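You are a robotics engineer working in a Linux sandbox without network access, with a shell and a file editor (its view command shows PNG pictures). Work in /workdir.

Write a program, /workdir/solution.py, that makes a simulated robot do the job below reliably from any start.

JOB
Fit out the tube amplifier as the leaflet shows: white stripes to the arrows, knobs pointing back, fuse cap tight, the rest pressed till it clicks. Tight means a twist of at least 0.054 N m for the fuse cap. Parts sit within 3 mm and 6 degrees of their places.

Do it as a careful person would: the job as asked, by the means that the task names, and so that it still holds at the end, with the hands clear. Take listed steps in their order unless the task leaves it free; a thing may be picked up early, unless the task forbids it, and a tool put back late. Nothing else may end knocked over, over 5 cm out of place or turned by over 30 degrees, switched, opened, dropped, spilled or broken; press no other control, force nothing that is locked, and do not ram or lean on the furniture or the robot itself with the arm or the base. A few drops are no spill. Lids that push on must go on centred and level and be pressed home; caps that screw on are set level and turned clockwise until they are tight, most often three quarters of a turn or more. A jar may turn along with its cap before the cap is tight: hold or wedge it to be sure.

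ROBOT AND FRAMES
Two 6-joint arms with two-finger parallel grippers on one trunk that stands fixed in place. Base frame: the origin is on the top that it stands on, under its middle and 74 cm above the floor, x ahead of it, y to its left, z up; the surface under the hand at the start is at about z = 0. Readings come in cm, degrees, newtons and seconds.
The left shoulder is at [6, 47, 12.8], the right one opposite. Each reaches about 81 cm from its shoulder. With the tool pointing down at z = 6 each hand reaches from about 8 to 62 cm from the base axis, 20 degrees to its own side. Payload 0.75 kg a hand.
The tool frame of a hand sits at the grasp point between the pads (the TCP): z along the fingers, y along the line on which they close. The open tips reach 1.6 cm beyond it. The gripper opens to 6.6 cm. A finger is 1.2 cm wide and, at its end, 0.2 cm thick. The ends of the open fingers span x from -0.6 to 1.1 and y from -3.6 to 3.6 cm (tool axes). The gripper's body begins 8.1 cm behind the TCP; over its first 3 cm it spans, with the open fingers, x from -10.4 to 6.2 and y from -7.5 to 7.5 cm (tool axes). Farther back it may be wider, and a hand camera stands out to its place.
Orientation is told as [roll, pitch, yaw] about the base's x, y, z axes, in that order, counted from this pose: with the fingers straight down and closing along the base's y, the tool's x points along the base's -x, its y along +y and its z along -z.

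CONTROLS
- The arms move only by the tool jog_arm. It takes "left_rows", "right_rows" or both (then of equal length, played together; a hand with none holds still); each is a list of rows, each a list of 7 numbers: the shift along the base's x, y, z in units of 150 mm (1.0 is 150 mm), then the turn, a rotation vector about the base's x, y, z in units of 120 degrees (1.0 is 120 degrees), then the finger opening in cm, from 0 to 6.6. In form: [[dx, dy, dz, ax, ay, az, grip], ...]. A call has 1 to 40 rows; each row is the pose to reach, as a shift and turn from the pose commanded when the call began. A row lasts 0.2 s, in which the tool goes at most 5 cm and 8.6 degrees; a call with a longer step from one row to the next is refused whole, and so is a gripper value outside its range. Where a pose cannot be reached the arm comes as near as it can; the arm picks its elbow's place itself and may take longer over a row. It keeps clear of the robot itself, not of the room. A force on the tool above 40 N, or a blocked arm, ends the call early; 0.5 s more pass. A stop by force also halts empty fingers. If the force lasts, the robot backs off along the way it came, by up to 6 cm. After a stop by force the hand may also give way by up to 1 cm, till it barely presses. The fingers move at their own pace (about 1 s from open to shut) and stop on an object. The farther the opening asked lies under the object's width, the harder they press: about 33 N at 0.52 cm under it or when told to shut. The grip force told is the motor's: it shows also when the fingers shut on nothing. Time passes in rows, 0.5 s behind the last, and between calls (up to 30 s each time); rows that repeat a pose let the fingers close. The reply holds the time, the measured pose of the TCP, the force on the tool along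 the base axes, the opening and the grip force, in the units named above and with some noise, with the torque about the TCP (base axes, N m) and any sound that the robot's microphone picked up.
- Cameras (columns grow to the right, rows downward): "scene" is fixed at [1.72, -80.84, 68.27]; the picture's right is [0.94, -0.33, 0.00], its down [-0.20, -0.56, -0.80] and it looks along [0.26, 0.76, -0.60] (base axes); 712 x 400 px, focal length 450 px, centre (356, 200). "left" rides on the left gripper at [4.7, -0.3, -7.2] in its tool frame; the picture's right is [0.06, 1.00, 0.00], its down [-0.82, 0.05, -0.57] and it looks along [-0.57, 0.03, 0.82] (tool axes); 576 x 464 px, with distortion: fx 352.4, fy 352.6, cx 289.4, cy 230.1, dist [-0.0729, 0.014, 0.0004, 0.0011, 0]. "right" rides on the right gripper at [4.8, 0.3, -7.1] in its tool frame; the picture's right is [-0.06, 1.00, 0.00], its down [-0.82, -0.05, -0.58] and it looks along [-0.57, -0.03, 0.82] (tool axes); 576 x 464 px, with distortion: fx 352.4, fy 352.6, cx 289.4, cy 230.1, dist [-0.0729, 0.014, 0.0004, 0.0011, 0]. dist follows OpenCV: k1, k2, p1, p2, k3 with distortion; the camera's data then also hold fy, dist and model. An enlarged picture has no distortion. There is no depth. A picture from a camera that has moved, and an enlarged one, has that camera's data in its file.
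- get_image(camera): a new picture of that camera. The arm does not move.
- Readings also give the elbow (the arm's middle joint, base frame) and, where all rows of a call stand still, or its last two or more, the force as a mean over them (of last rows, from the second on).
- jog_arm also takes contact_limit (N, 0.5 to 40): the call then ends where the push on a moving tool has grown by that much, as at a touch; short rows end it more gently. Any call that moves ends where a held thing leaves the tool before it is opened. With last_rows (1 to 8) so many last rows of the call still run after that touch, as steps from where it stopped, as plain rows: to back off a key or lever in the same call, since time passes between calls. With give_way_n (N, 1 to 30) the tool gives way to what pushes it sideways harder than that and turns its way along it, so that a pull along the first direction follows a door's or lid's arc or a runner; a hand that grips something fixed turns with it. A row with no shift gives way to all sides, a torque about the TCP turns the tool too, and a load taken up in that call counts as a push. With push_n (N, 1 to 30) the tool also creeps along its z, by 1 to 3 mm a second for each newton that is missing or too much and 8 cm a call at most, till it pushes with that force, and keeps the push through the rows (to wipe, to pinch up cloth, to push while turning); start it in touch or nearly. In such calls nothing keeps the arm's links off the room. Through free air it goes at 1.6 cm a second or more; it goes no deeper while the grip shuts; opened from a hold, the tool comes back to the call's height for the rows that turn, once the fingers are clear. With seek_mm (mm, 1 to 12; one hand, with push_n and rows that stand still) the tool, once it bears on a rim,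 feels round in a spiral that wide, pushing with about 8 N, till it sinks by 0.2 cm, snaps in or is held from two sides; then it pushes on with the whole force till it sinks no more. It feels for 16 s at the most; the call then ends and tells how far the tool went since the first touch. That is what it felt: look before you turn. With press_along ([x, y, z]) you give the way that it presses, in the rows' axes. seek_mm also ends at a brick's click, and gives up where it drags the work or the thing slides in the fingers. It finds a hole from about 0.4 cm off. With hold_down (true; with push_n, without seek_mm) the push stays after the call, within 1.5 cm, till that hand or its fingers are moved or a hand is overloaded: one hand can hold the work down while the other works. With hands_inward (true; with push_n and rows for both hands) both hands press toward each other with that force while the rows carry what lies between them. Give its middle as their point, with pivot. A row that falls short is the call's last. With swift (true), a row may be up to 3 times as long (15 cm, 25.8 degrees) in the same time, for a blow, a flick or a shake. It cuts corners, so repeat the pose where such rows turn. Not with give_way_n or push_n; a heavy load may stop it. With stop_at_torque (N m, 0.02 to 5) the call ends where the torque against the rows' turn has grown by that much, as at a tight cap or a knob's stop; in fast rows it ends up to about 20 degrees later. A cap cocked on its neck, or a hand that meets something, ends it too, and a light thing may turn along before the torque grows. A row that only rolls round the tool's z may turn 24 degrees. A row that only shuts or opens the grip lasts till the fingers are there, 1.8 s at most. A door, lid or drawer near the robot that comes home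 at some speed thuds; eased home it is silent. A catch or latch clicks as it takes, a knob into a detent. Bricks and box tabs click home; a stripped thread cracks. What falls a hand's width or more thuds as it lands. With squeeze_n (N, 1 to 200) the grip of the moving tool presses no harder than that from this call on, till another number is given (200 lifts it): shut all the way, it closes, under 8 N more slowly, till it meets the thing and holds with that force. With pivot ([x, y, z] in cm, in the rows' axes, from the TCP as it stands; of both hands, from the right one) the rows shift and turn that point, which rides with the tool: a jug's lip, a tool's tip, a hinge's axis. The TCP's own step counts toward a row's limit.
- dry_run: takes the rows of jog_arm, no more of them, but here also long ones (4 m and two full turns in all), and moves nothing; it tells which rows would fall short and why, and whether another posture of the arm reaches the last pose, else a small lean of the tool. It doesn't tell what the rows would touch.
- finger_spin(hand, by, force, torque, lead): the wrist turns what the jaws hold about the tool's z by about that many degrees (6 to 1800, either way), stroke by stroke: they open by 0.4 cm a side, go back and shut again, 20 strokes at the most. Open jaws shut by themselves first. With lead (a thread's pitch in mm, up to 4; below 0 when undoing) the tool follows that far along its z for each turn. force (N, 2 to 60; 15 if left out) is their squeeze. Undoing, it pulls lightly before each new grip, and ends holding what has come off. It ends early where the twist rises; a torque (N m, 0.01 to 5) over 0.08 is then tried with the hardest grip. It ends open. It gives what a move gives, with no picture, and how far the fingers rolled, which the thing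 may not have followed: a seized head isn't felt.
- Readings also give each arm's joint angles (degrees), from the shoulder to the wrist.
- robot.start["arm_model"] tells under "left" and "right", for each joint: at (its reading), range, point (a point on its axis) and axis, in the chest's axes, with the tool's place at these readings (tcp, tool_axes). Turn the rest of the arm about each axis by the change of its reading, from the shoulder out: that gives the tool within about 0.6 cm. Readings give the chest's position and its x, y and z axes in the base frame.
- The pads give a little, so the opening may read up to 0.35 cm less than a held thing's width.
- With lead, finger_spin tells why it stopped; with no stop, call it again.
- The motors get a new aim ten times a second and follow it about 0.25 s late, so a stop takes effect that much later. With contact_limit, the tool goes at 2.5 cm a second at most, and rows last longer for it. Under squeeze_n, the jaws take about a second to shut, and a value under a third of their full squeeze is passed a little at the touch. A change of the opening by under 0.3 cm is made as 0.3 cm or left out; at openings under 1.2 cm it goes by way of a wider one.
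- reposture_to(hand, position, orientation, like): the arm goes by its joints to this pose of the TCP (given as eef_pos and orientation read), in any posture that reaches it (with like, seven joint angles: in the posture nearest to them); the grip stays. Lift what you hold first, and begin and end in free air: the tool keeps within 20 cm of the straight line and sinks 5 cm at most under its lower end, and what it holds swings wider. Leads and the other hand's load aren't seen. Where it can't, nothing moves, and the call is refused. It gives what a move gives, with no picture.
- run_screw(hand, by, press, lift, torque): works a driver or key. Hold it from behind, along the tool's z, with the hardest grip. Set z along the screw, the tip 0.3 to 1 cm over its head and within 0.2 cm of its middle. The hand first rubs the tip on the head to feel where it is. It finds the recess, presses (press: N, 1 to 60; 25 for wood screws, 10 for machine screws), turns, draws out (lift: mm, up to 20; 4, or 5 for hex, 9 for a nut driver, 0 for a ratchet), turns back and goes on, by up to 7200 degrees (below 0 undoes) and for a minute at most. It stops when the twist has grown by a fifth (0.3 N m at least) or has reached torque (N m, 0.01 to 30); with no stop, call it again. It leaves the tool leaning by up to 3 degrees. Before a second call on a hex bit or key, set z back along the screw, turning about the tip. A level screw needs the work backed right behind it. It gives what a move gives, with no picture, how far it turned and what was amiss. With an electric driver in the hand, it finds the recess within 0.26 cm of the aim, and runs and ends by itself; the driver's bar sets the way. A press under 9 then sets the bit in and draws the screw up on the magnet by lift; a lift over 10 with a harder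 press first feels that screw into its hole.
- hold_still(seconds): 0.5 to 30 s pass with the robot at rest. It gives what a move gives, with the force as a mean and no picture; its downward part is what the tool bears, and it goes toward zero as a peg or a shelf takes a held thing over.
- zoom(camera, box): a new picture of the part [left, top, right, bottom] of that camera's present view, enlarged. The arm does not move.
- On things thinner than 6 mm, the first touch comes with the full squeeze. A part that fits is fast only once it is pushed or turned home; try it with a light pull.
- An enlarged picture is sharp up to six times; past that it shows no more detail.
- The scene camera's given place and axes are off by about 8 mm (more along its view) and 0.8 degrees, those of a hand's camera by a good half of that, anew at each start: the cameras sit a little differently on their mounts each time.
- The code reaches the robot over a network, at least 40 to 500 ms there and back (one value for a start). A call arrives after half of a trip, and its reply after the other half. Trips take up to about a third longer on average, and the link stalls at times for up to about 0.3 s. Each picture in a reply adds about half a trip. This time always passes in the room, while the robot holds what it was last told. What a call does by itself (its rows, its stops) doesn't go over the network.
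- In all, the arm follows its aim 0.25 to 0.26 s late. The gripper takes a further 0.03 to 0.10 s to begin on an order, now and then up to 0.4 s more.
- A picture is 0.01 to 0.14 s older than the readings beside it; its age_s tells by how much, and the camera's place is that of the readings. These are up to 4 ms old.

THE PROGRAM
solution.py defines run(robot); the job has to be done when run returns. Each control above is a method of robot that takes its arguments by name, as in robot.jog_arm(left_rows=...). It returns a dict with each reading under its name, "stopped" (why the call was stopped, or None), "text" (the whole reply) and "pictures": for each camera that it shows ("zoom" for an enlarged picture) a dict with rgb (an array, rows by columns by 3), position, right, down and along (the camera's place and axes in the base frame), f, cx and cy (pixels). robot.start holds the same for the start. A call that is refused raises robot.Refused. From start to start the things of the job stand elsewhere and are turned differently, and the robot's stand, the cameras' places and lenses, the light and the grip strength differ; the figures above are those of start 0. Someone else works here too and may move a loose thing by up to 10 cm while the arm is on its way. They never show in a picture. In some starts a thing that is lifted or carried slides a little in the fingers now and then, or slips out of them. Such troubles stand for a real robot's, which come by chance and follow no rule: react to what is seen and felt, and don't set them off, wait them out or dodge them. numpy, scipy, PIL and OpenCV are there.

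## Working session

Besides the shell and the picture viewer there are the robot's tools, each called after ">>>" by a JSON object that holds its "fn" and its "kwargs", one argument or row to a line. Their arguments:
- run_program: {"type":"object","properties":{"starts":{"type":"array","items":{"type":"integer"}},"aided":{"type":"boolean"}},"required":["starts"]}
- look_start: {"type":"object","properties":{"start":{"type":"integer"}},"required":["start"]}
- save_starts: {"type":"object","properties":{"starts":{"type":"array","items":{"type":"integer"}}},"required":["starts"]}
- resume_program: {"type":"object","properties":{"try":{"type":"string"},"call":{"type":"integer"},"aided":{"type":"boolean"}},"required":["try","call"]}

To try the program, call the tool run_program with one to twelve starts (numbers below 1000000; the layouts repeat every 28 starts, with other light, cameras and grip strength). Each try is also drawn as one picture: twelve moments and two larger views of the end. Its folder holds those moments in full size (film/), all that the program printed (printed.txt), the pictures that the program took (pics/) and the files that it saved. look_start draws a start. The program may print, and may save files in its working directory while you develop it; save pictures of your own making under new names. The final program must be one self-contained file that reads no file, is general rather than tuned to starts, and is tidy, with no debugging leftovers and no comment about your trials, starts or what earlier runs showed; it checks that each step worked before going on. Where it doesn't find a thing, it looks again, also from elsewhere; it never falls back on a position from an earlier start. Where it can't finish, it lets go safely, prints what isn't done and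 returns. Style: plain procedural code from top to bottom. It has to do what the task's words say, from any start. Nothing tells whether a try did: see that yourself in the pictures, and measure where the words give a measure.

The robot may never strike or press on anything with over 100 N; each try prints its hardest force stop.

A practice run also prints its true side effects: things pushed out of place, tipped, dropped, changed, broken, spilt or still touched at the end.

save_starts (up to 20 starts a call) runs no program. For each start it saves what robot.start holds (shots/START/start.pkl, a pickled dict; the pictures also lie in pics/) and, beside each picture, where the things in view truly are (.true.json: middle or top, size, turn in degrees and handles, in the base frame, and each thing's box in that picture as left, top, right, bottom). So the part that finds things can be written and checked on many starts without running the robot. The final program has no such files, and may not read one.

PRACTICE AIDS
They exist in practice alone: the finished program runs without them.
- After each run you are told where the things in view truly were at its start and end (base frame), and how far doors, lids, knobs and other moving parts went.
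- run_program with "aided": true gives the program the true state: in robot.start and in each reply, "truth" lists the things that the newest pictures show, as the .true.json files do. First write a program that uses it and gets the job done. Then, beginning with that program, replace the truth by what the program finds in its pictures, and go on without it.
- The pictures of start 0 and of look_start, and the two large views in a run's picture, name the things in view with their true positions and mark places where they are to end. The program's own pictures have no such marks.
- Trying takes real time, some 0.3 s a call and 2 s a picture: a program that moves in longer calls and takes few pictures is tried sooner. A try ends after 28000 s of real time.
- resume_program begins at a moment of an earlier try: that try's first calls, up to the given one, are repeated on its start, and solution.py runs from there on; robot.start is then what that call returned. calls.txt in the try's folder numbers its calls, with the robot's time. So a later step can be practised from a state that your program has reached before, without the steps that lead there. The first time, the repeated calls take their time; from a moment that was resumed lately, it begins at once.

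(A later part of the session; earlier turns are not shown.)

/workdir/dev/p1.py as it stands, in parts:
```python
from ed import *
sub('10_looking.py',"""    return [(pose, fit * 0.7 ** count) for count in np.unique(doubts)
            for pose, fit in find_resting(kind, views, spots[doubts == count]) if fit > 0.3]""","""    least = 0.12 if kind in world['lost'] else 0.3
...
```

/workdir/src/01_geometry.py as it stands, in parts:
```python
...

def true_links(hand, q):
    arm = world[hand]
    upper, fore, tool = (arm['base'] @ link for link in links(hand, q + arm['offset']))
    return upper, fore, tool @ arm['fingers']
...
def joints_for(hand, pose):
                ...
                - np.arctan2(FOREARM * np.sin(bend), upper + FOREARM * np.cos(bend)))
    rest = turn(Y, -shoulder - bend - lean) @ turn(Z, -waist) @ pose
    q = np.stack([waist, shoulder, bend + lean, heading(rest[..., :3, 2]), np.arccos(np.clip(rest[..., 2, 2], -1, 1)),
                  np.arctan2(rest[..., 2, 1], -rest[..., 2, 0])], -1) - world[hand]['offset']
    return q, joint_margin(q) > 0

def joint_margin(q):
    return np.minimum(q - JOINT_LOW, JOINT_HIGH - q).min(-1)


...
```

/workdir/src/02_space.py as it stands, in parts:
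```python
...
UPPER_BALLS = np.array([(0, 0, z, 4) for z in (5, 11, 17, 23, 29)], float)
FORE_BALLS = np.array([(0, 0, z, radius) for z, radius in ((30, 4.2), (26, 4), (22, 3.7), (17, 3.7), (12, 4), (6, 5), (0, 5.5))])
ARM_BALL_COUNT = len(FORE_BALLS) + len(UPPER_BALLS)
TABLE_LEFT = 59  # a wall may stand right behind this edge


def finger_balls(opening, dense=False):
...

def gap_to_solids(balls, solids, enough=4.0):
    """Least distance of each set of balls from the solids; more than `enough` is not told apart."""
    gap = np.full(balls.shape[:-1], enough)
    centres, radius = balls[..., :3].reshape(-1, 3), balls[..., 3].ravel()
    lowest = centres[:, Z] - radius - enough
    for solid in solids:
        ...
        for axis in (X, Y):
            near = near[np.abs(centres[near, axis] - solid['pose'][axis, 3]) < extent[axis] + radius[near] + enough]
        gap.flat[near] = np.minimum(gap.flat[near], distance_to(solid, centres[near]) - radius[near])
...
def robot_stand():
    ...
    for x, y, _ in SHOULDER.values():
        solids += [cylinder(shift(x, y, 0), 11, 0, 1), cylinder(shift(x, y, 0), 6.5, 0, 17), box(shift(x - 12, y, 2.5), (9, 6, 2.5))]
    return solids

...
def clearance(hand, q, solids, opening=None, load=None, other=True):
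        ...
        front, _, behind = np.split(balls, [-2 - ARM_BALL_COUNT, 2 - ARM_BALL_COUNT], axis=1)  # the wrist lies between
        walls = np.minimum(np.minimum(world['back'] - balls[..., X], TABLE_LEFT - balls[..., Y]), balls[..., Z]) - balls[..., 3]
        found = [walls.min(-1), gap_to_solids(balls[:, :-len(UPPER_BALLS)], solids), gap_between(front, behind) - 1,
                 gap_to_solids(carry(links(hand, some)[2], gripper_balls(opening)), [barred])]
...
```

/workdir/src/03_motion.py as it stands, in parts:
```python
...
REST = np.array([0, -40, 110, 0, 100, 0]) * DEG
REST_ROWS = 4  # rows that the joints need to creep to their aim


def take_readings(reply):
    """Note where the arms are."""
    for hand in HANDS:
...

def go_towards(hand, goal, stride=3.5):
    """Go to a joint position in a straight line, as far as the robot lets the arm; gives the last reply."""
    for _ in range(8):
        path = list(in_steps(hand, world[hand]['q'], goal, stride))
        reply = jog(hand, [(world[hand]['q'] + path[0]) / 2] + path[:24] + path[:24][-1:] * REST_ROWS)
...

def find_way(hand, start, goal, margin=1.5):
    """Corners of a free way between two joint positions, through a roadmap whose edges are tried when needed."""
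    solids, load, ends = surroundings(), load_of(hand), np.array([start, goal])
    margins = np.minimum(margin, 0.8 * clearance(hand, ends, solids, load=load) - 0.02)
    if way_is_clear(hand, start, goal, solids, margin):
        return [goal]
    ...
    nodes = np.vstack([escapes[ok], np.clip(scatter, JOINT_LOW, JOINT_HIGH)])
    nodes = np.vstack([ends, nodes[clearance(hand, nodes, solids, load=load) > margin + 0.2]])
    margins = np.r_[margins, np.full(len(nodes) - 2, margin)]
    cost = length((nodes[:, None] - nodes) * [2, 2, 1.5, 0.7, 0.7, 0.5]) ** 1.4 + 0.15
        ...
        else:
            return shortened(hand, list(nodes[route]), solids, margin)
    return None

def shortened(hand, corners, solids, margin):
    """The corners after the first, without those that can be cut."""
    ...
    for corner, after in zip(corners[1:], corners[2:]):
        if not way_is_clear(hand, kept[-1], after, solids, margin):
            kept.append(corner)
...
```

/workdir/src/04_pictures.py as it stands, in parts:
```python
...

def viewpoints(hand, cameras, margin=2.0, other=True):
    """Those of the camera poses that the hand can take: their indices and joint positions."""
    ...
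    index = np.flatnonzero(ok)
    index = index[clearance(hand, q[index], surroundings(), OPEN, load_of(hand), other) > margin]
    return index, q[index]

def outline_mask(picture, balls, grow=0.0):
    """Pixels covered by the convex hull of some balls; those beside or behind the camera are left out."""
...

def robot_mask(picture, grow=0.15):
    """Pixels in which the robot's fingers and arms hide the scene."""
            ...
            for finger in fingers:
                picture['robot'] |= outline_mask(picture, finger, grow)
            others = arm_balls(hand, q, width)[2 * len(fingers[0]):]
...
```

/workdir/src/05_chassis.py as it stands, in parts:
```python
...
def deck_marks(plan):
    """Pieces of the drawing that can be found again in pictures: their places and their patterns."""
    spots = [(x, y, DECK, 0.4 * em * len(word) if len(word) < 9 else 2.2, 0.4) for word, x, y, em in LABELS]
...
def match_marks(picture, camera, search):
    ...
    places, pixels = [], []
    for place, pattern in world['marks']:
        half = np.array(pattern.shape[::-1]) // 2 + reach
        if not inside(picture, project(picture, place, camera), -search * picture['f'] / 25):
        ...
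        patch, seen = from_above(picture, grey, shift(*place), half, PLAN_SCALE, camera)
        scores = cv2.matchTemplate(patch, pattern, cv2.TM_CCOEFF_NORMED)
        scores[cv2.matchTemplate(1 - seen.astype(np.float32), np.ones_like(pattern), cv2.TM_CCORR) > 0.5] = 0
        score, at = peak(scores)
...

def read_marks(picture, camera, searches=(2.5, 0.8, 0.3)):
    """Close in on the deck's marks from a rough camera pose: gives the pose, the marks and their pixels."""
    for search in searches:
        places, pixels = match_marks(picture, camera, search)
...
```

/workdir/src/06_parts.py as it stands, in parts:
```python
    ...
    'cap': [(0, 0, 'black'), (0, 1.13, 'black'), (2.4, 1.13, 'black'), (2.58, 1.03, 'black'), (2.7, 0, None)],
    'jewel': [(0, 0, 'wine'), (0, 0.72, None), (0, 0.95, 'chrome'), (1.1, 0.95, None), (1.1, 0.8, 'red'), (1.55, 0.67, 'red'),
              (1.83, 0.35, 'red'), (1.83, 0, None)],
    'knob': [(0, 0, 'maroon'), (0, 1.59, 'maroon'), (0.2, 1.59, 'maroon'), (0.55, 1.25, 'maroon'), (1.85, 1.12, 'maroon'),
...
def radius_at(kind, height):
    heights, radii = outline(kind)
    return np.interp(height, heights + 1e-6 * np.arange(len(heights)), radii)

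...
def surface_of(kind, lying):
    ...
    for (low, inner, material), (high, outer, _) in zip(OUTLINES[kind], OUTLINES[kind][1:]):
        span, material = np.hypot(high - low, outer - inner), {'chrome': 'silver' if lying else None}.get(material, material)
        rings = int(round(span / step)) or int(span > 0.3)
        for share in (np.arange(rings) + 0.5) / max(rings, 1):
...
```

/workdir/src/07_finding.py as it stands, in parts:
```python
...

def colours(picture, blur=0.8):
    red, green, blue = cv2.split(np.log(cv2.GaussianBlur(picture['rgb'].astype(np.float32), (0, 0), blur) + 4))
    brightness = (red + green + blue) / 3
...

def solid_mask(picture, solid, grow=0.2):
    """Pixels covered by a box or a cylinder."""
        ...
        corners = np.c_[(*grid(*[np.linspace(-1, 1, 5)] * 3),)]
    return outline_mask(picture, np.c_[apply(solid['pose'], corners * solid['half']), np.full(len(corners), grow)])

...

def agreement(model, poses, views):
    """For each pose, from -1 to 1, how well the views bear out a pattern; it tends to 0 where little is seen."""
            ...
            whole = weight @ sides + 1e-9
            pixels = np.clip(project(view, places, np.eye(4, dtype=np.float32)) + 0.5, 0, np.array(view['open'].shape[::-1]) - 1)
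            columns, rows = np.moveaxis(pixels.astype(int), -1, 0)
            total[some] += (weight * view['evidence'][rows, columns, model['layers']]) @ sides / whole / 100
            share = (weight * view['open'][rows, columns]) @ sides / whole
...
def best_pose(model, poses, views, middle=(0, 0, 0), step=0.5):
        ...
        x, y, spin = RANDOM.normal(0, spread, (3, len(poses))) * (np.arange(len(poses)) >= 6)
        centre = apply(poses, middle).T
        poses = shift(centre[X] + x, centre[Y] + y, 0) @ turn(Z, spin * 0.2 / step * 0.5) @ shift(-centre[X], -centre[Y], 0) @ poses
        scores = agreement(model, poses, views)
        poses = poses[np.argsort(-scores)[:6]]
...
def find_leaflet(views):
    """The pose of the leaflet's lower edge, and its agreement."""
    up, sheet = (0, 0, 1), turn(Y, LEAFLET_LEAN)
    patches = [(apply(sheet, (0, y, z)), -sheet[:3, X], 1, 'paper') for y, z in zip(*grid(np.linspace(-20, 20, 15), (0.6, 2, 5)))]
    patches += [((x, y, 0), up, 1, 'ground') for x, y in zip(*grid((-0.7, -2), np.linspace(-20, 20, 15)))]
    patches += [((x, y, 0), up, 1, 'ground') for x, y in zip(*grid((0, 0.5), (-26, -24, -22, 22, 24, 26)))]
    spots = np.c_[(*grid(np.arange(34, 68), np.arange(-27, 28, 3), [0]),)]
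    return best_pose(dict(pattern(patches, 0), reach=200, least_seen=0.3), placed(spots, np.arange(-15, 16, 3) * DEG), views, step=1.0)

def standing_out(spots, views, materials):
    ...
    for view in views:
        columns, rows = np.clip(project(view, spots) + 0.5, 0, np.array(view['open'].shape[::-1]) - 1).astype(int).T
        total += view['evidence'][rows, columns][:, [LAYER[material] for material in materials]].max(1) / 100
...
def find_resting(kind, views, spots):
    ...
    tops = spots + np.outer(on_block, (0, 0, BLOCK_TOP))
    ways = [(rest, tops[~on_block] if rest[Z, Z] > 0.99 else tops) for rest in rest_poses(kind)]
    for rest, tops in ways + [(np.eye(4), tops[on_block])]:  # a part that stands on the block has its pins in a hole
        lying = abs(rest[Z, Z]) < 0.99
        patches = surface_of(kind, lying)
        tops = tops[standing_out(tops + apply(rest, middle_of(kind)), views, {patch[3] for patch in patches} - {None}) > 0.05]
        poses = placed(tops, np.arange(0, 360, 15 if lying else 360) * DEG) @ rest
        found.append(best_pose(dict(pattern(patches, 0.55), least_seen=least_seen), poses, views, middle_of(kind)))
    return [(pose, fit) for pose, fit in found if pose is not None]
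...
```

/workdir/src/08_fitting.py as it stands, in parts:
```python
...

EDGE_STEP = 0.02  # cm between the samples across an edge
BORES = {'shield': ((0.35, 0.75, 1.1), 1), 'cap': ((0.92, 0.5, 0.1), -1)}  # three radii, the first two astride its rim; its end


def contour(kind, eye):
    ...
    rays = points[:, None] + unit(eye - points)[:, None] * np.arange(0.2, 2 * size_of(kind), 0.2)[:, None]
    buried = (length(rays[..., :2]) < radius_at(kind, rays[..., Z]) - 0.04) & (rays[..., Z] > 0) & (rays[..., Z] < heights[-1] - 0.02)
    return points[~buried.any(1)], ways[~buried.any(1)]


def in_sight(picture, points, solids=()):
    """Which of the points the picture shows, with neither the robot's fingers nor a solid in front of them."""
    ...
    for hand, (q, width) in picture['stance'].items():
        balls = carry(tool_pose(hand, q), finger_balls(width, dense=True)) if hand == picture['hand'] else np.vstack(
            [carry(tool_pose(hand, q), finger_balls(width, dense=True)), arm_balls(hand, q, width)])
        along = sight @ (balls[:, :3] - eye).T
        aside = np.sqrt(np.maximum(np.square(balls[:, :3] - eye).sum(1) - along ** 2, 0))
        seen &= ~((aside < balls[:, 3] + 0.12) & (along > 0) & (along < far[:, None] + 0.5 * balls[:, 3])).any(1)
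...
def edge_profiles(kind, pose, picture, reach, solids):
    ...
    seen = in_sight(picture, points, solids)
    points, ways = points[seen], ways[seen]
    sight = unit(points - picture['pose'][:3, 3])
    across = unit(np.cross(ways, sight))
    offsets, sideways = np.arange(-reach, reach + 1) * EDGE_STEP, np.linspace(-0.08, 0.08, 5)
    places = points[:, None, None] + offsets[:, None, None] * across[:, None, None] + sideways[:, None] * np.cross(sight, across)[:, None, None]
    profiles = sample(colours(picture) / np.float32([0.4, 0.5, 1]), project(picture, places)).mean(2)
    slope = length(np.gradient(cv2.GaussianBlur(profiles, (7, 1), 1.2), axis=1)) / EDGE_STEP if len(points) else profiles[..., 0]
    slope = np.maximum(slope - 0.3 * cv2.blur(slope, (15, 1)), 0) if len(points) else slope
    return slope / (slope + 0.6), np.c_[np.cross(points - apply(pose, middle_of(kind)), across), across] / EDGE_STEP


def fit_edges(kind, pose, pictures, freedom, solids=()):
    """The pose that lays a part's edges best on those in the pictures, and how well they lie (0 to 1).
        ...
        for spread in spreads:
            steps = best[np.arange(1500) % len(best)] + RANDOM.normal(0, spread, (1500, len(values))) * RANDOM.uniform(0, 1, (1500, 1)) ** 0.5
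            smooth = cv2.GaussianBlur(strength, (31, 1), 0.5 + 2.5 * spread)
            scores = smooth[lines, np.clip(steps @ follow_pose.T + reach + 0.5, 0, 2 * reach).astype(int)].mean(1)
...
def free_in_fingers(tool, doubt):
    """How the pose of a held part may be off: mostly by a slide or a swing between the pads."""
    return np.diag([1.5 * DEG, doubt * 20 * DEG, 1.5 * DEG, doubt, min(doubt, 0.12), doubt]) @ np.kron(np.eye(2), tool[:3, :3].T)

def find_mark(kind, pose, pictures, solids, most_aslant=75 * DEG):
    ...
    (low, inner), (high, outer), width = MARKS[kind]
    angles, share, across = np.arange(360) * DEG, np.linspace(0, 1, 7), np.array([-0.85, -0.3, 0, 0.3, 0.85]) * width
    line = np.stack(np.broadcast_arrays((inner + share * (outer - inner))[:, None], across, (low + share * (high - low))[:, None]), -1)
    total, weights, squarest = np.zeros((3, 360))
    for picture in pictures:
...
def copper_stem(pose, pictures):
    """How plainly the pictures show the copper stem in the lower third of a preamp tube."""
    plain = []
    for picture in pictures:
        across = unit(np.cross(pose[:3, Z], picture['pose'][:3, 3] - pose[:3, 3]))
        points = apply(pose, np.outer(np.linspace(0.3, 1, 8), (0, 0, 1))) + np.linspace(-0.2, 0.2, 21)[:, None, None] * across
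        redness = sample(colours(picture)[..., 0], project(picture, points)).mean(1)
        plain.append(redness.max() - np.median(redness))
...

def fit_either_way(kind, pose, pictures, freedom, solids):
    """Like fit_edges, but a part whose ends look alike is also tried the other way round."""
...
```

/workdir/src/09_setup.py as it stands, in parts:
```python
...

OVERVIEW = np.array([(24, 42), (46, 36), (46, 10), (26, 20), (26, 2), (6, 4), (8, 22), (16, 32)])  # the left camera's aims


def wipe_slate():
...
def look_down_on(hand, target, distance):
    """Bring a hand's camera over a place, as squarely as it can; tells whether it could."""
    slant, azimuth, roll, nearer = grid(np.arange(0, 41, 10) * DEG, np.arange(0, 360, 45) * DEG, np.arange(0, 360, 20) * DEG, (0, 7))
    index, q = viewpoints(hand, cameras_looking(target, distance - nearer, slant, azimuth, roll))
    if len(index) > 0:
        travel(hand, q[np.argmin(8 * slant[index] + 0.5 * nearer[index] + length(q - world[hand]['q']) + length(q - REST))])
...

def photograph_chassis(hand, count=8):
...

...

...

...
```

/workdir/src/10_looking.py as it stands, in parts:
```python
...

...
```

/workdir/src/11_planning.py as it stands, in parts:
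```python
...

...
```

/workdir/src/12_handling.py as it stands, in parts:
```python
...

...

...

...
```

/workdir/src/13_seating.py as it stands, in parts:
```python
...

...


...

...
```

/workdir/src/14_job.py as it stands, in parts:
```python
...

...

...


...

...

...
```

```bash
cd /workdir/dev && cp -r ../src ../backup/src_13 && python3 - <<'E'
from ed import *
f='01_geometry.py'
sub(f,"""    rest = turn(Y, -shoulder - bend - lean) @ turn(Z, -waist) @ pose
    q = np.stack([waist, shoulder, bend + lean, heading(rest[..., :3, 2]), np.arccos(np.clip(rest[..., 2, 2], -1, 1)),
                  np.arctan2(rest[..., 2, 1], -rest[..., 2, 0])], -1) - world[hand]['offset']""",
"""    local = turn(Y, -shoulder - bend - lean) @ turn(Z, -waist) @ pose
    q = np.stack([waist, shoulder, bend + lean, heading(local[..., :3, 2]), np.arccos(np.clip(local[..., 2, 2], -1, 1)),
                  np.arctan2(local[..., 2, 1], -local[..., 2, 0])], -1) - world[hand]['offset']""")
sub(f,"def true_links(hand, q):\n","def true_links(hand, q):\n    \"\"\"Like links, but with what the calibration has found.\"\"\"\n")
sub(f,"def joint_margin(q):\n","def joint_margin(q):\n    \"\"\"How far the joints are from the nearest of their stops.\"\"\"\n")
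f='02_space.py'
sub(f,"FORE_BALLS = np.array([(0, 0, z, radius) for z, radius in ((30, 4.2), (26, 4), (22, 3.7), (17, 3.7), (12, 4), (6, 5), (0, 5.5))])",
"FORE_BALLS = np.c_[np.zeros((7, 2)), (30, 26, 22, 17, 12, 6, 0), (4.2, 4, 3.7, 3.7, 4, 5, 5.5)]")
sub(f,"cylinder(shift(x, y, 0), 6.5, 0, 17), box(","cylinder(shift(x, y, 0), 6.5, 0, 17),\n                   box(")
sub(f,"""        walls = np.minimum(np.minimum(world['back'] - balls[..., X], TABLE_LEFT - balls[..., Y]), balls[..., Z]) - balls[..., 3]
""","""        walls = np.min([world['back'] - balls[..., X], TABLE_LEFT - balls[..., Y], balls[..., Z]], 0) - balls[..., 3]
""")
sub(f,"""def gap_to_solids(balls, solids, enough=4.0):
    \"\"\"Least distance of each set of balls from the solids; more than `enough` is not told apart.\"\"\"
    gap = np.full(balls.shape[:-1], enough)""","""def gap_to_solids(balls, solids):
    \"\"\"Least distance of each set of balls from the solids.\"\"\"
    gap = np.full(balls.shape[:-1], AMPLE)""")
sub(f,"radius - enough","radius - AMPLE"); sub(f,"radius[near] + enough","radius[near] + AMPLE")
sub(f,"TABLE_LEFT = 59  # a wall may stand right behind this edge\n","TABLE_LEFT = 59  # a wall may stand right behind this edge\nAMPLE = 4.0  # wider gaps than this are not told apart\n")
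sub('11_planning.py',"np.full(len(tools), 4.0), joint_margin(q)","np.full(len(tools), AMPLE), joint_margin(q)")
f='03_motion.py'
sub(f,"def go_towards(hand, goal, stride=3.5):","def go_towards(hand, goal):"); sub(f,"path = list(in_steps(hand, world[hand]['q'], goal, stride))","path = list(in_steps(hand, world[hand]['q'], goal, 3.5))")
sub(f,"def find_way(hand, start, goal, margin=1.5):","def find_way(hand, start, goal):")
sub(f,"""    margins = np.minimum(margin, 0.8 * clearance(hand, ends, solids, load=load) - 0.02)
    if way_is_clear(hand, start, goal, solids, margin):""","""    margins = np.minimum(WAY_MARGIN, 0.8 * clearance(hand, ends, solids, load=load) - 0.02)
    if way_is_clear(hand, start, goal, solids, WAY_MARGIN):""")
sub(f,"load=load) > margin + 0.2]])","load=load) > WAY_MARGIN + 0.2]])"); sub(f,"np.full(len(nodes) - 2, margin)]","np.full(len(nodes) - 2, WAY_MARGIN)]")
sub(f,"shortened(hand, list(nodes[route]), solids, margin)","shortened(hand, list(nodes[route]), solids)"); sub(f,"def shortened(hand, corners, solids, margin):","def shortened(hand, corners, solids):")
sub(f,"way_is_clear(hand, kept[-1], after, solids, margin)","way_is_clear(hand, kept[-1], after, solids, WAY_MARGIN)")
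sub(f,"REST_ROWS = 4  # rows that the joints need to creep to their aim\n","REST_ROWS = 4  # rows that the joints need to creep to their aim\nWAY_MARGIN = 1.5  # how far a travelling arm keeps from everything\n")
sub(f,'"""Note where the arms are."""','"""Note where the arms are and what was heard; a part that has left the fingers is a setback."""')
f='04_pictures.py'
sub(f,"def viewpoints(hand, cameras, margin=2.0, other=True):","def viewpoints(hand, cameras, margin=2.0):"); sub(f,"load_of(hand), other) > margin","load_of(hand)) > margin")
sub(f,"def robot_mask(picture, grow=0.15):","def robot_mask(picture):"); sub(f,"outline_mask(picture, finger, grow)","outline_mask(picture, finger, 0.15)")
sub(f,"def outline_mask(picture, balls, grow=0.0):","def outline_mask(picture, balls, grow):")
f='05_chassis.py'
sub(f,"""    for place, pattern in world['marks']:
        half = np.array(pattern.shape[::-1]) // 2 + reach""","""    for place, template in world['marks']:
        half = np.array(template.shape[::-1]) // 2 + reach""")
sub(f,"cv2.matchTemplate(patch, pattern,","cv2.matchTemplate(patch, template,"); sub(f,"np.ones_like(pattern)","np.ones_like(template)"); sub(f,"their places and their patterns","their places and their templates")
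sub(f,"def read_marks(picture, camera, searches=(2.5, 0.8, 0.3)):","def read_marks(picture, camera):"); sub(f,"for search in searches:","for search in (2.5, 0.8, 0.3):")
f='06_parts.py'
sub(f,"""(1.1, 0.8, 'red'), (1.55, 0.67, 'red'),
              (1.83""","""(1.1, 0.8, 'red'),
              (1.55, 0.67, 'red'), (1.83""")
sub(f,"""        span, material = np.hypot(high - low, outer - inner), {'chrome': 'silver' if lying else None}.get(material, material)
""","""        if material == 'chrome':
            material = 'silver' if lying else None
        span = np.hypot(high - low, outer - inner)
""")
sub(f,"""    heights, radii = outline(kind)
    along = np.arange(""","""    heights = outline(kind)[0]
    along = np.arange(""")
f='07_finding.py'
sub(f,"def colours(picture, blur=0.8):","def colours(picture):"); sub(f,"(0, 0), blur) + 4","(0, 0), 0.8) + 4")
sub(f,"def solid_mask(picture, solid, grow=0.2):","def solid_mask(picture, solid):")
sub(f,"outline_mask(picture, np.c_[apply(solid['pose'], corners * solid['half']), np.full(len(corners), grow)])","outline_mask(picture, np.c_[apply(solid['pose'], corners * solid['half']), np.zeros(len(corners))], 0.2)")
sub(f,"""            pixels = np.clip(project(view, places, np.eye(4, dtype=np.float32)) + 0.5, 0, np.array(view['open'].shape[::-1]) - 1)
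            columns, rows = np.moveaxis(pixels.astype(int), -1, 0)
""","""            columns, rows = nearest_pixels(view, project(view, places, np.eye(4, dtype=np.float32)))
""")
sub(f,"columns, rows = np.clip(project(view, spots) + 0.5, 0, np.array(view['open'].shape[::-1]) - 1).astype(int).T","columns, rows = nearest_pixels(view, project(view, spots))")
sub(f,"def agreement(model, poses, views):","""def nearest_pixels(view, pixels):
    return np.moveaxis(np.clip(pixels + 0.5, 0, np.array(view['open'].shape[::-1]) - 1).astype(int), -1, 0)


def agreement(model, poses, views):""")
sub(f,"""        centre = apply(poses, middle).T
        poses = shift(centre[X] + x, centre[Y] + y, 0) @ turn(Z, spin * 0.2 / step * 0.5) @ shift(-centre[X], -centre[Y], 0) @ poses
""","""        centre = shift(*apply(poses, middle).T)
        poses = shift(x, y, 0) @ centre @ turn(Z, 0.1 * spin / step) @ inverse(centre) @ poses
""")
sub(f,"""    patches = [(apply(sheet, (0, y, z)), -sheet[:3, X], 1, 'paper') for y, z in zip(*grid(np.linspace(-20, 20, 15), (0.6, 2, 5)))]
    patches += [((x, y, 0), up, 1, 'ground') for x, y in zip(*grid((-0.7, -2), np.linspace(-20, 20, 15)))]""",
"""    patches = [(apply(sheet, (0, y, z)), -sheet[:3, X], 1, 'paper') for y, z in zip(*grid(along, (0.6, 2, 5)))]
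    patches += [((x, y, 0), up, 1, 'ground') for x, y in zip(*grid((-0.7, -2), along))]""")
sub(f,"up, sheet = (0, 0, 1), turn(Y, LEAFLET_LEAN)","up, sheet, along = (0, 0, 1), turn(Y, LEAFLET_LEAN), np.linspace(-20, 20, 15)")
sub(f,"""    return best_pose(dict(pattern(patches, 0), reach=200, least_seen=0.3), placed(spots,""","""    model = dict(pattern(patches, 0), reach=200, least_seen=0.3)
    return best_pose(model, placed(spots,""")
sub(f,"""    ways = [(rest, tops[~on_block] if rest[Z, Z] > 0.99 else tops) for rest in rest_poses(kind)]
    for rest, tops in ways + [(np.eye(4), tops[on_block])]:  # a part that stands on the block has its pins in a hole
        lying = abs(rest[Z, Z]) < 0.99
        patches = surface_of(kind, lying)
        tops = tops[standing_out(tops + apply(rest, middle_of(kind)), views, {patch[3] for patch in patches} - {None}) > 0.05]
        poses = placed(tops, np.arange(0, 360, 15 if lying else 360) * DEG) @ rest
""","""    ways = [(way, tops[~on_block] if way[Z, Z] > 0.99 else tops) for way in rest_poses(kind)]
    for way, tops in ways + [(np.eye(4), tops[on_block])]:  # a part that stands on the block has its pins in a hole
        lying = abs(way[Z, Z]) < 0.99
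        patches = surface_of(kind, lying)
        materials = {material for *_, material in patches} - {None}
        tops = tops[standing_out(tops + apply(way, middle_of(kind)), views, materials) > 0.05]
        poses = placed(tops, np.arange(0, 360, 15 if lying else 360) * DEG) @ way
""")
f='08_fitting.py'
sub(f,"BORES = {'shield': ((0.35, 0.75, 1.1), 1), 'cap': ((0.92, 0.5, 0.1), -1)}  # three radii, the first two astride its rim; its end",
"BORES = {  # three radii, the first two astride the bore's rim, and the end that shows it\n    'shield': ((0.35, 0.75, 1.1), 1), 'cap': ((0.92, 0.5, 0.1), -1),\n}")
sub(f,"""    buried = (length(rays[..., :2]) < radius_at(kind, rays[..., Z]) - 0.04) & (rays[..., Z] > 0) & (rays[..., Z] < heights[-1] - 0.02)
""","""    buried = length(rays[..., :2]) < radius_at(kind, rays[..., Z]) - 0.04
    buried &= (rays[..., Z] > 0) & (rays[..., Z] < heights[-1] - 0.02)
""")
sub(f,"""    places = points[:, None, None] + offsets[:, None, None] * across[:, None, None] + sideways[:, None] * np.cross(sight, across)[:, None, None]
    profiles = sample(colours(picture) / np.float32([0.4, 0.5, 1]), project(picture, places)).mean(2)
    slope = length(np.gradient(cv2.GaussianBlur(profiles, (7, 1), 1.2), axis=1)) / EDGE_STEP if len(points) else profiles[..., 0]
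    slope = np.maximum(slope - 0.3 * cv2.blur(slope, (15, 1)), 0) if len(points) else slope
""","""    places = (points[:, None, None] + offsets[:, None, None] * across[:, None, None]
              + sideways[:, None] * np.cross(sight, across)[:, None, None])
    profiles = sample(colours(picture) / COLOUR_SCALE, project(picture, places)).mean(2)
    slope = length(np.gradient(cv2.GaussianBlur(profiles, (7, 1), 1.2), axis=1)) / EDGE_STEP
    slope = np.maximum(slope - 0.3 * cv2.blur(slope, (15, 1)), 0)
""")
sub(f,"""    points, ways = points[seen], ways[seen]
""","""    if not seen.any():
        return np.zeros((0, 2 * reach + 1), np.float32), np.zeros((0, 6))
    points, ways = points[seen], ways[seen]
""")
sub(f,"colours(picture) / np.float32([0.4, 0.5, 1])","colours(picture) / COLOUR_SCALE")
sub(f,"EDGE_STEP = 0.02  # cm between the samples across an edge\n","EDGE_STEP = 0.02  # cm between the samples across an edge\nCOLOUR_SCALE = np.float32([0.4, 0.5, 1])  # changes of a colour's three numbers that stand out alike\n")
sub(f,"""            steps = best[np.arange(1500) % len(best)] + RANDOM.normal(0, spread, (1500, len(values))) * RANDOM.uniform(0, 1, (1500, 1)) ** 0.5
""","""            scatter = RANDOM.normal(0, spread, (1500, len(values))) * RANDOM.uniform(0, 1, (1500, 1)) ** 0.5
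            steps = best[np.arange(1500) % len(best)] + scatter
""")
sub(f,"""    return np.diag([1.5 * DEG, doubt * 20 * DEG, 1.5 * DEG, doubt, min(doubt, 0.12), doubt]) @ np.kron(np.eye(2), tool[:3, :3].T)""",
"""    in_tool = np.diag([1.5 * DEG, doubt * 20 * DEG, 1.5 * DEG, doubt, min(doubt, 0.12), doubt])
    return in_tool @ np.kron(np.eye(2), tool[:3, :3].T)""")
sub(f,"""    line = np.stack(np.broadcast_arrays((inner + share * (outer - inner))[:, None], across, (low + share * (high - low))[:, None]), -1)
""","""    line = np.stack(np.broadcast_arrays(inner + share * (outer - inner), across, low + share * (high - low)), -1)
""")
sub(f,"""    angles, share, across = np.arange(360) * DEG, np.linspace(0, 1, 7), np.array([-0.85, -0.3, 0, 0.3, 0.85]) * width
""","""    angles, share = np.arange(360) * DEG, np.linspace(0, 1, 7)[:, None]
    across = np.array([-0.85, -0.3, 0, 0.3, 0.85]) * width
""")
sub(f,"""        points = apply(pose, np.outer(np.linspace(0.3, 1, 8), (0, 0, 1))) + np.linspace(-0.2, 0.2, 21)[:, None, None] * across
""","""        points = stem + np.linspace(-0.2, 0.2, 21)[:, None, None] * across
""")
sub(f,"    plain = []\n","    stem, plain = apply(pose, np.outer(np.linspace(0.3, 1, 8), (0, 0, 1))), []\n")
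sub(f,"def in_sight(picture, points, solids=()):","def in_sight(picture, points, solids):"); sub(f,"freedom, solids=()):","freedom, solids):")
sub(f,"""        balls = carry(tool_pose(hand, q), finger_balls(width, dense=True)) if hand == picture['hand'] else np.vstack(
            [carry(tool_pose(hand, q), finger_balls(width, dense=True)), arm_balls(hand, q, width)])
""","""        balls = carry(tool_pose(hand, q), finger_balls(width, dense=True))
        if hand != picture['hand']:
            balls = np.vstack([balls, arm_balls(hand, q, width)])
""")
f='09_setup.py'
sub(f,"""    slant, azimuth, roll, nearer = grid(np.arange(0, 41, 10) * DEG, np.arange(0, 360, 45) * DEG, np.arange(0, 360, 20) * DEG, (0, 7))
""","""    slant, azimuth, roll, nearer = grid(np.arange(0, 41, 10) * DEG, np.arange(0, 360, 45) * DEG,
                                        np.arange(0, 360, 20) * DEG, (0, 7))
""")
sub(f,"""    q = q[(joint_margin(q) > 6 * DEG) & (q[:, 4] > 25 * DEG) & (q[:, 1] > -42 * DEG)]  # leaning back, the shoulder has slack
""","""    q = q[(joint_margin(q) > 6 * DEG) & (q[:, 4] > 25 * DEG) & (q[:, 1] > -42 * DEG)]  # leaning back, an arm has slack
""")
sub(f,"def photograph_chassis(hand, count=8):","def photograph_chassis(hand):"); sub(f,"if len(q) < count:","if len(q) < CHASSIS_VIEWS:"); sub(f,"while len(chosen) < count:","while len(chosen) < CHASSIS_VIEWS:")
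sub(f,"# the left camera's aims\n","# the left camera's aims\nCHASSIS_VIEWS = 8  # pictures for calibrating each arm\n")
sub(f,"""        return np.concatenate([project(picture, apply(moved(step), places)) - pixels for picture, places, pixels in sightings]).ravel()
""","""        misses = [project(picture, apply(moved(step), places)) - pixels for picture, places, pixels in sightings]
        return np.concatenate(misses).ravel()
""")
sub(f,"def sightings_in(pictures):\n","def sightings_in(pictures):\n    \"\"\"Each picture that shows marks of the deck, with their places and their pixels.\"\"\"\n")
sub(f,"    print(f'calibrated on {len(sightings)} pictures to {misfit:.2f} px')\n","    print(f'calibrated on {len(sightings)} pictures to {misfit:.2f} px')  # DEBUG\n")
f='10_looking.py'
sub(f,"""    views = [weigh_colours(picture, robot_stand() + chassis_solids(world['chassis']) + fitted_solids()) for picture in pictures]
""","""    hidden_by = robot_stand() + chassis_solids(world['chassis']) + fitted_solids()
    views = [weigh_colours(picture, hidden_by) for picture in pictures]
""")
sub(f,"""    earlier = loose_parts()
    world.update(leaflet=leaflet, block=block, back=leaflet[X, 3] + LEAFLET_DEPTH, parts=[p for p in world['parts'] if p['job']])
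""","""    earlier, fitted = loose_parts(), [part for part in world['parts'] if part['job']]
    world.update(leaflet=leaflet, block=block, back=leaflet[X, 3] + LEAFLET_DEPTH, parts=fitted)
""")
sub(f,"""        places = [pose[:3, 3] for pose in last if all(length((pose[:3, 3] - place)[:2]) > 5 for place in world['in_vain'][kind])]
""","""        places = [pose[:3, 3] for pose in last
                  if all(length((pose[:3, 3] - place)[:2]) > 5 for place in world['in_vain'][kind])]
""")
sub(f,"""    return np.stack(np.broadcast_arrays(np.sin(slant) * np.cos(azimuth), np.sin(slant) * np.sin(azimuth), np.cos(slant)), -1)""",
"""    return (turn(Z, azimuth) @ turn(Y, slant))[..., :3, Z]""")
sub(f,"""    q, ok = joints_for(hand, cameras_looking(target, distance[eye], slant[eye], azimuth[eye], roll) @ inverse(world[hand]['mount']))
""","""    cameras = cameras_looking(target, distance[eye], slant[eye], azimuth[eye], roll)
    q, ok = joints_for(hand, cameras @ inverse(world[hand]['mount']))
""")
sub(f,"""    wished = direction(slant, np.array([-35, 35]) * DEG) @ pose[:3, :3].T if kind in MARKS else ring_of_directions(slant, pose)
    pictures = [view_part(hand, part, wished)]
""","""    beside_mark = direction(slant, np.array([-35, 35]) * DEG) @ pose[:3, :3].T
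    pictures = [view_part(hand, part, beside_mark if kind in MARKS else ring_of_directions(slant, pose))]
""")
f='11_planning.py'
sub(f,"""        cost[some] = reach_costs(hand, tools[some], openings[some], solids, [2 * back[some], BACK_OFF * back[some], 4 * up], least_gap)
""","""        moves = [2 * back[some], BACK_OFF * back[some], 4 * up]
        cost[some] = reach_costs(hand, tools[some], openings[some], solids, moves, least_gap)
""")
f='12_handling.py'
sub(f,"""        costs = pick_costs(hand, pose @ grasps, widths + SPARE, solids) + np.minimum(to_go[hand], misfit + SET_DOWN_COST[kind])
""","""        onwards = np.minimum(to_go[hand], misfit + SET_DOWN_COST[kind])
        costs = pick_costs(hand, pose @ grasps, widths + SPARE, solids) + onwards
""")
sub(f,"def ease_to(hand, goal, stride=0.8):","def ease_to(hand, goal):"); sub(f,"if glide(hand, goal, stride)['stopped']:","if glide(hand, goal, stride=0.8)['stopped']:")
sub(f,"def pick_up(part, to_go=NO_FURTHER):\n","def pick_up(part, to_go=NO_FURTHER):\n    \"\"\"Lift a resting part in the grasp that gets it home most easily.\"\"\"\n")
sub(f,"def set_down(part, to_go=NO_FURTHER):\n","def set_down(part, to_go=NO_FURTHER):\n    \"\"\"Put a held part down gently on a free spot of the table.\"\"\"\n")
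f='13_seating.py'
sub(f,'''"""Grip the cap and turn it clockwise step by step, giving way sideways; gives the turns made and whether it got stiff."""''','''"""Grip the cap and turn it clockwise, giving way sideways; gives the turns made and whether it got stiff."""''')
sub(f,"""        path = joints_for(hand, shift(*0.03 * push) @ tool_pose(hand) @ turn(Z, np.array([1, 2, 3, 3, 3]) / 3 * 16 * DEG))[0]
""","""        path = joints_for(hand, shift(*0.03 * push) @ tool_pose(hand) @ rolls)[0]
""")
sub(f,"""  # to catch the thread
""","""  # to catch the thread
    rolls = turn(Z, np.array([1, 2, 3, 3, 3]) / 3 * 16 * DEG)
""")
sub(f,"""    hand = max(HANDS, key=lambda hand: np.minimum(strokes[hand][:, 2] - 25 * DEG, 35 * DEG).sum())  # a stretched arm is clumsy
""","""    elbow_bends = {hand: np.minimum(strokes[hand][:, 2] - 25 * DEG, 35 * DEG) for hand in HANDS}
    hand = max(HANDS, key=lambda hand: elbow_bends[hand].sum())  # a stretched arm is clumsy
""")
sub(f,"""    runs = np.split(np.arange(len(q)), np.flatnonzero(np.diff(free)) + 1)
    return q[max((run[free[run]] for run in runs), key=len)[:17]]""","""    spans = np.split(np.arange(len(q)), np.flatnonzero(np.diff(free)) + 1)
    return q[max((span[free[span]] for span in spans), key=len)[:17]]""")
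sub(f,"    hand, seat = take_hold(part), part['pose']\n","    seat = part['pose']  # DEBUG\n    hand = take_hold(part)\n")
sub(f,"def ease_off(hand):\n","def ease_off(hand):\n    \"\"\"Take the push off a hand where it is.\"\"\"\n")
f='14_job.py'
sub(f,"""    if kind == 'knob' and all(measure_standing(part) and angle_between(part['pose'][:3, X], seat[:3, X]) > 5.5 * DEG for _ in range(2)):
""","""    if kind == 'knob' and all(seen_turned(part) for _ in range(2)):
""")
sub(f,"    part['pose'] = seat = seat_of(part['job'])\n","    part['pose'] = seat_of(part['job'])\n")
sub(f,"def make_fast(part):","""def seen_turned(part):
    \"\"\"Whether a look shows the mark of a seated part to point elsewhere than it should.\"\"\"
    return measure_standing(part) and angle_between(part['pose'][:3, X], seat_of(part['job'])[:3, X]) > 5.5 * DEG


def make_fast(part):""")
sub(f,"""        moves = shift(0, 0, np.array([7, 4, 2])) @ tool_pose(hand) if holding else tool_pose(hand) @ shift(0, 0, np.array([-4, -2]))
""","""        moves = shift(0, 0, [7, 4, 2]) @ tool_pose(hand) if holding else tool_pose(hand) @ shift(0, 0, [-4, -2])
""")
sub(f,"def do_job(job):\n","def do_job(job):\n    \"\"\"Put a part in, unless one already stands in the job's seat, and make it fast.\"\"\"\n")
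sub(f,"def get_ready(setbacks):\n","def get_ready(setbacks):\n    \"\"\"Calibrate the arms and find all things.\"\"\"\n")
sub(f,"def finish(setbacks):\n","def finish():\n    \"\"\"Put down what is still held and take both hands clear.\"\"\"\n")
sub(f,"persist('letting go', finish)","persist('letting go', lambda _: finish())")
sub(f,"def run(robot):\n","def run(robot):\n    \"\"\"Fit the parts in the leaflet's order, and tell what is not done.\"\"\"\n")
sub(f,"except (Setback, world['robot'].Refused) as setback:","except (Setback, ValueError, world['robot'].Refused) as setback:")
E
cd .. && dev/build.sh && python3 dev/lint.py && awk 'length>124 {print}' solution.py; grep -n "outline_mask(" solution.py
```

```text
2549 solution.py
unused top {'run'}
{'block', 'in_vain', 'calibrated', 'robot', 'fixtures', 'grasps', 'passes', 'clicked', 'marks', 'leaflet', 'misses', 'berth', 'lost', 'back', 'parts', 'chassis', 'tried'}
long lines >130: 0 >120: 25 max 124 prints ["print(f'{name}: {setback}')", "print('Not done: ' + ', '.join(kind for kind, _, _ in left_t"]
no docstring 35 of 208
625:def outline_mask(picture, balls, grow):
647:                picture['robot'] |= outline_mask(picture, finger, 0.15)
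650:                picture['robot'] |= outline_mask(picture, ball[None], 1.0)
1051:    return outline_mask(picture, np.c_[apply(solid['pose'], corners * solid['half']), np.zeros(len(corners))], 0.2)
1634:                covered = outline_mask(view, carry(pose, part_balls(kind)), 0.3)
```

```bash
cd /workdir/dev && cat ../backup/src_13/*.py > /tmp/old_lib.py && tail -5 lib.py >> /tmp/old_lib.py && cat > t112.py <<'E'
from ep import *
import lib
sys.path.insert(0,'/tmp'); import old_lib as old
from t61 import judge
for tag,e,part,P,truth in episodes('051_*','survey'):
    old.world=world
    out=[]
    for m in (old,lib):
        m.RANDOM=np.random.default_rng(3); world['parts']=[]
        m.survey([dict(p) for p in P]); out.append([p['pose'] for p in world['parts']])
    print('survey diff',np.abs(np.array(out[0])-out[1]).max()); judge(e,tag)
    for part in world['parts']:
        k=part['kind']; near=sorted(P,key=lambda p:length(project(p,part['pose'][:3,3])-(288,200)))[:2]; res=[]
        for m in (old,lib):
            m.RANDOM=np.random.default_rng(3); S=m.surroundings([part])
            pose,fit=m.fit_either_way(k,part['pose'],near+P[:1],m.free_in_fingers(np.eye(4),.2),S)
            res.append(np.r_[pose.ravel(),fit,(m.find_mark(k,pose,near,S) or 0) if k in MARKS else 0,m.copper_stem(pose,near),m.part_balls(k).ravel(),m.clearance('left',np.array([REST,REST+.3]),S),
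                 m.direction(.3,np.arange(4.)).ravel(),m.FORE_BALLS.ravel(),m.joints_for('left',pose@FINGERS_DOWN)[0],m.solid_mask(near[0],S[-1]).sum(),len(str(m.surface_of(k,True)))])
        print(k,np.abs(res[0]-res[1]).max(),round(fit,2),end='; ')
E
OMP_NUM_THREADS=1 python3 t112.py
```

```text
survey diff 0.0
051/242:160 13 
capacitor 0.0 0.64; rectifier 0.0 0.56; power 0.0 0.54; power 0.0 0.42; shield 0.0 0.64; shield 0.0 0.58; preamp 0.0 0.54; preamp 0.0 0.52; jewel 0.0 0.76; knob 0.0 0.69; knob 0.0 0.68; cap 0.0 0.65; fuse 0.0 0.73; 
```

```bash
cd /workdir && cp -r src backup/src_14 && cp solution.py backup/final_14.py && free -m && nproc
```

```text
               total        used        free      shared  buff/cache   available
Mem:            3984         342        3544          13         322        3642
Swap:              0           0           0
2
```

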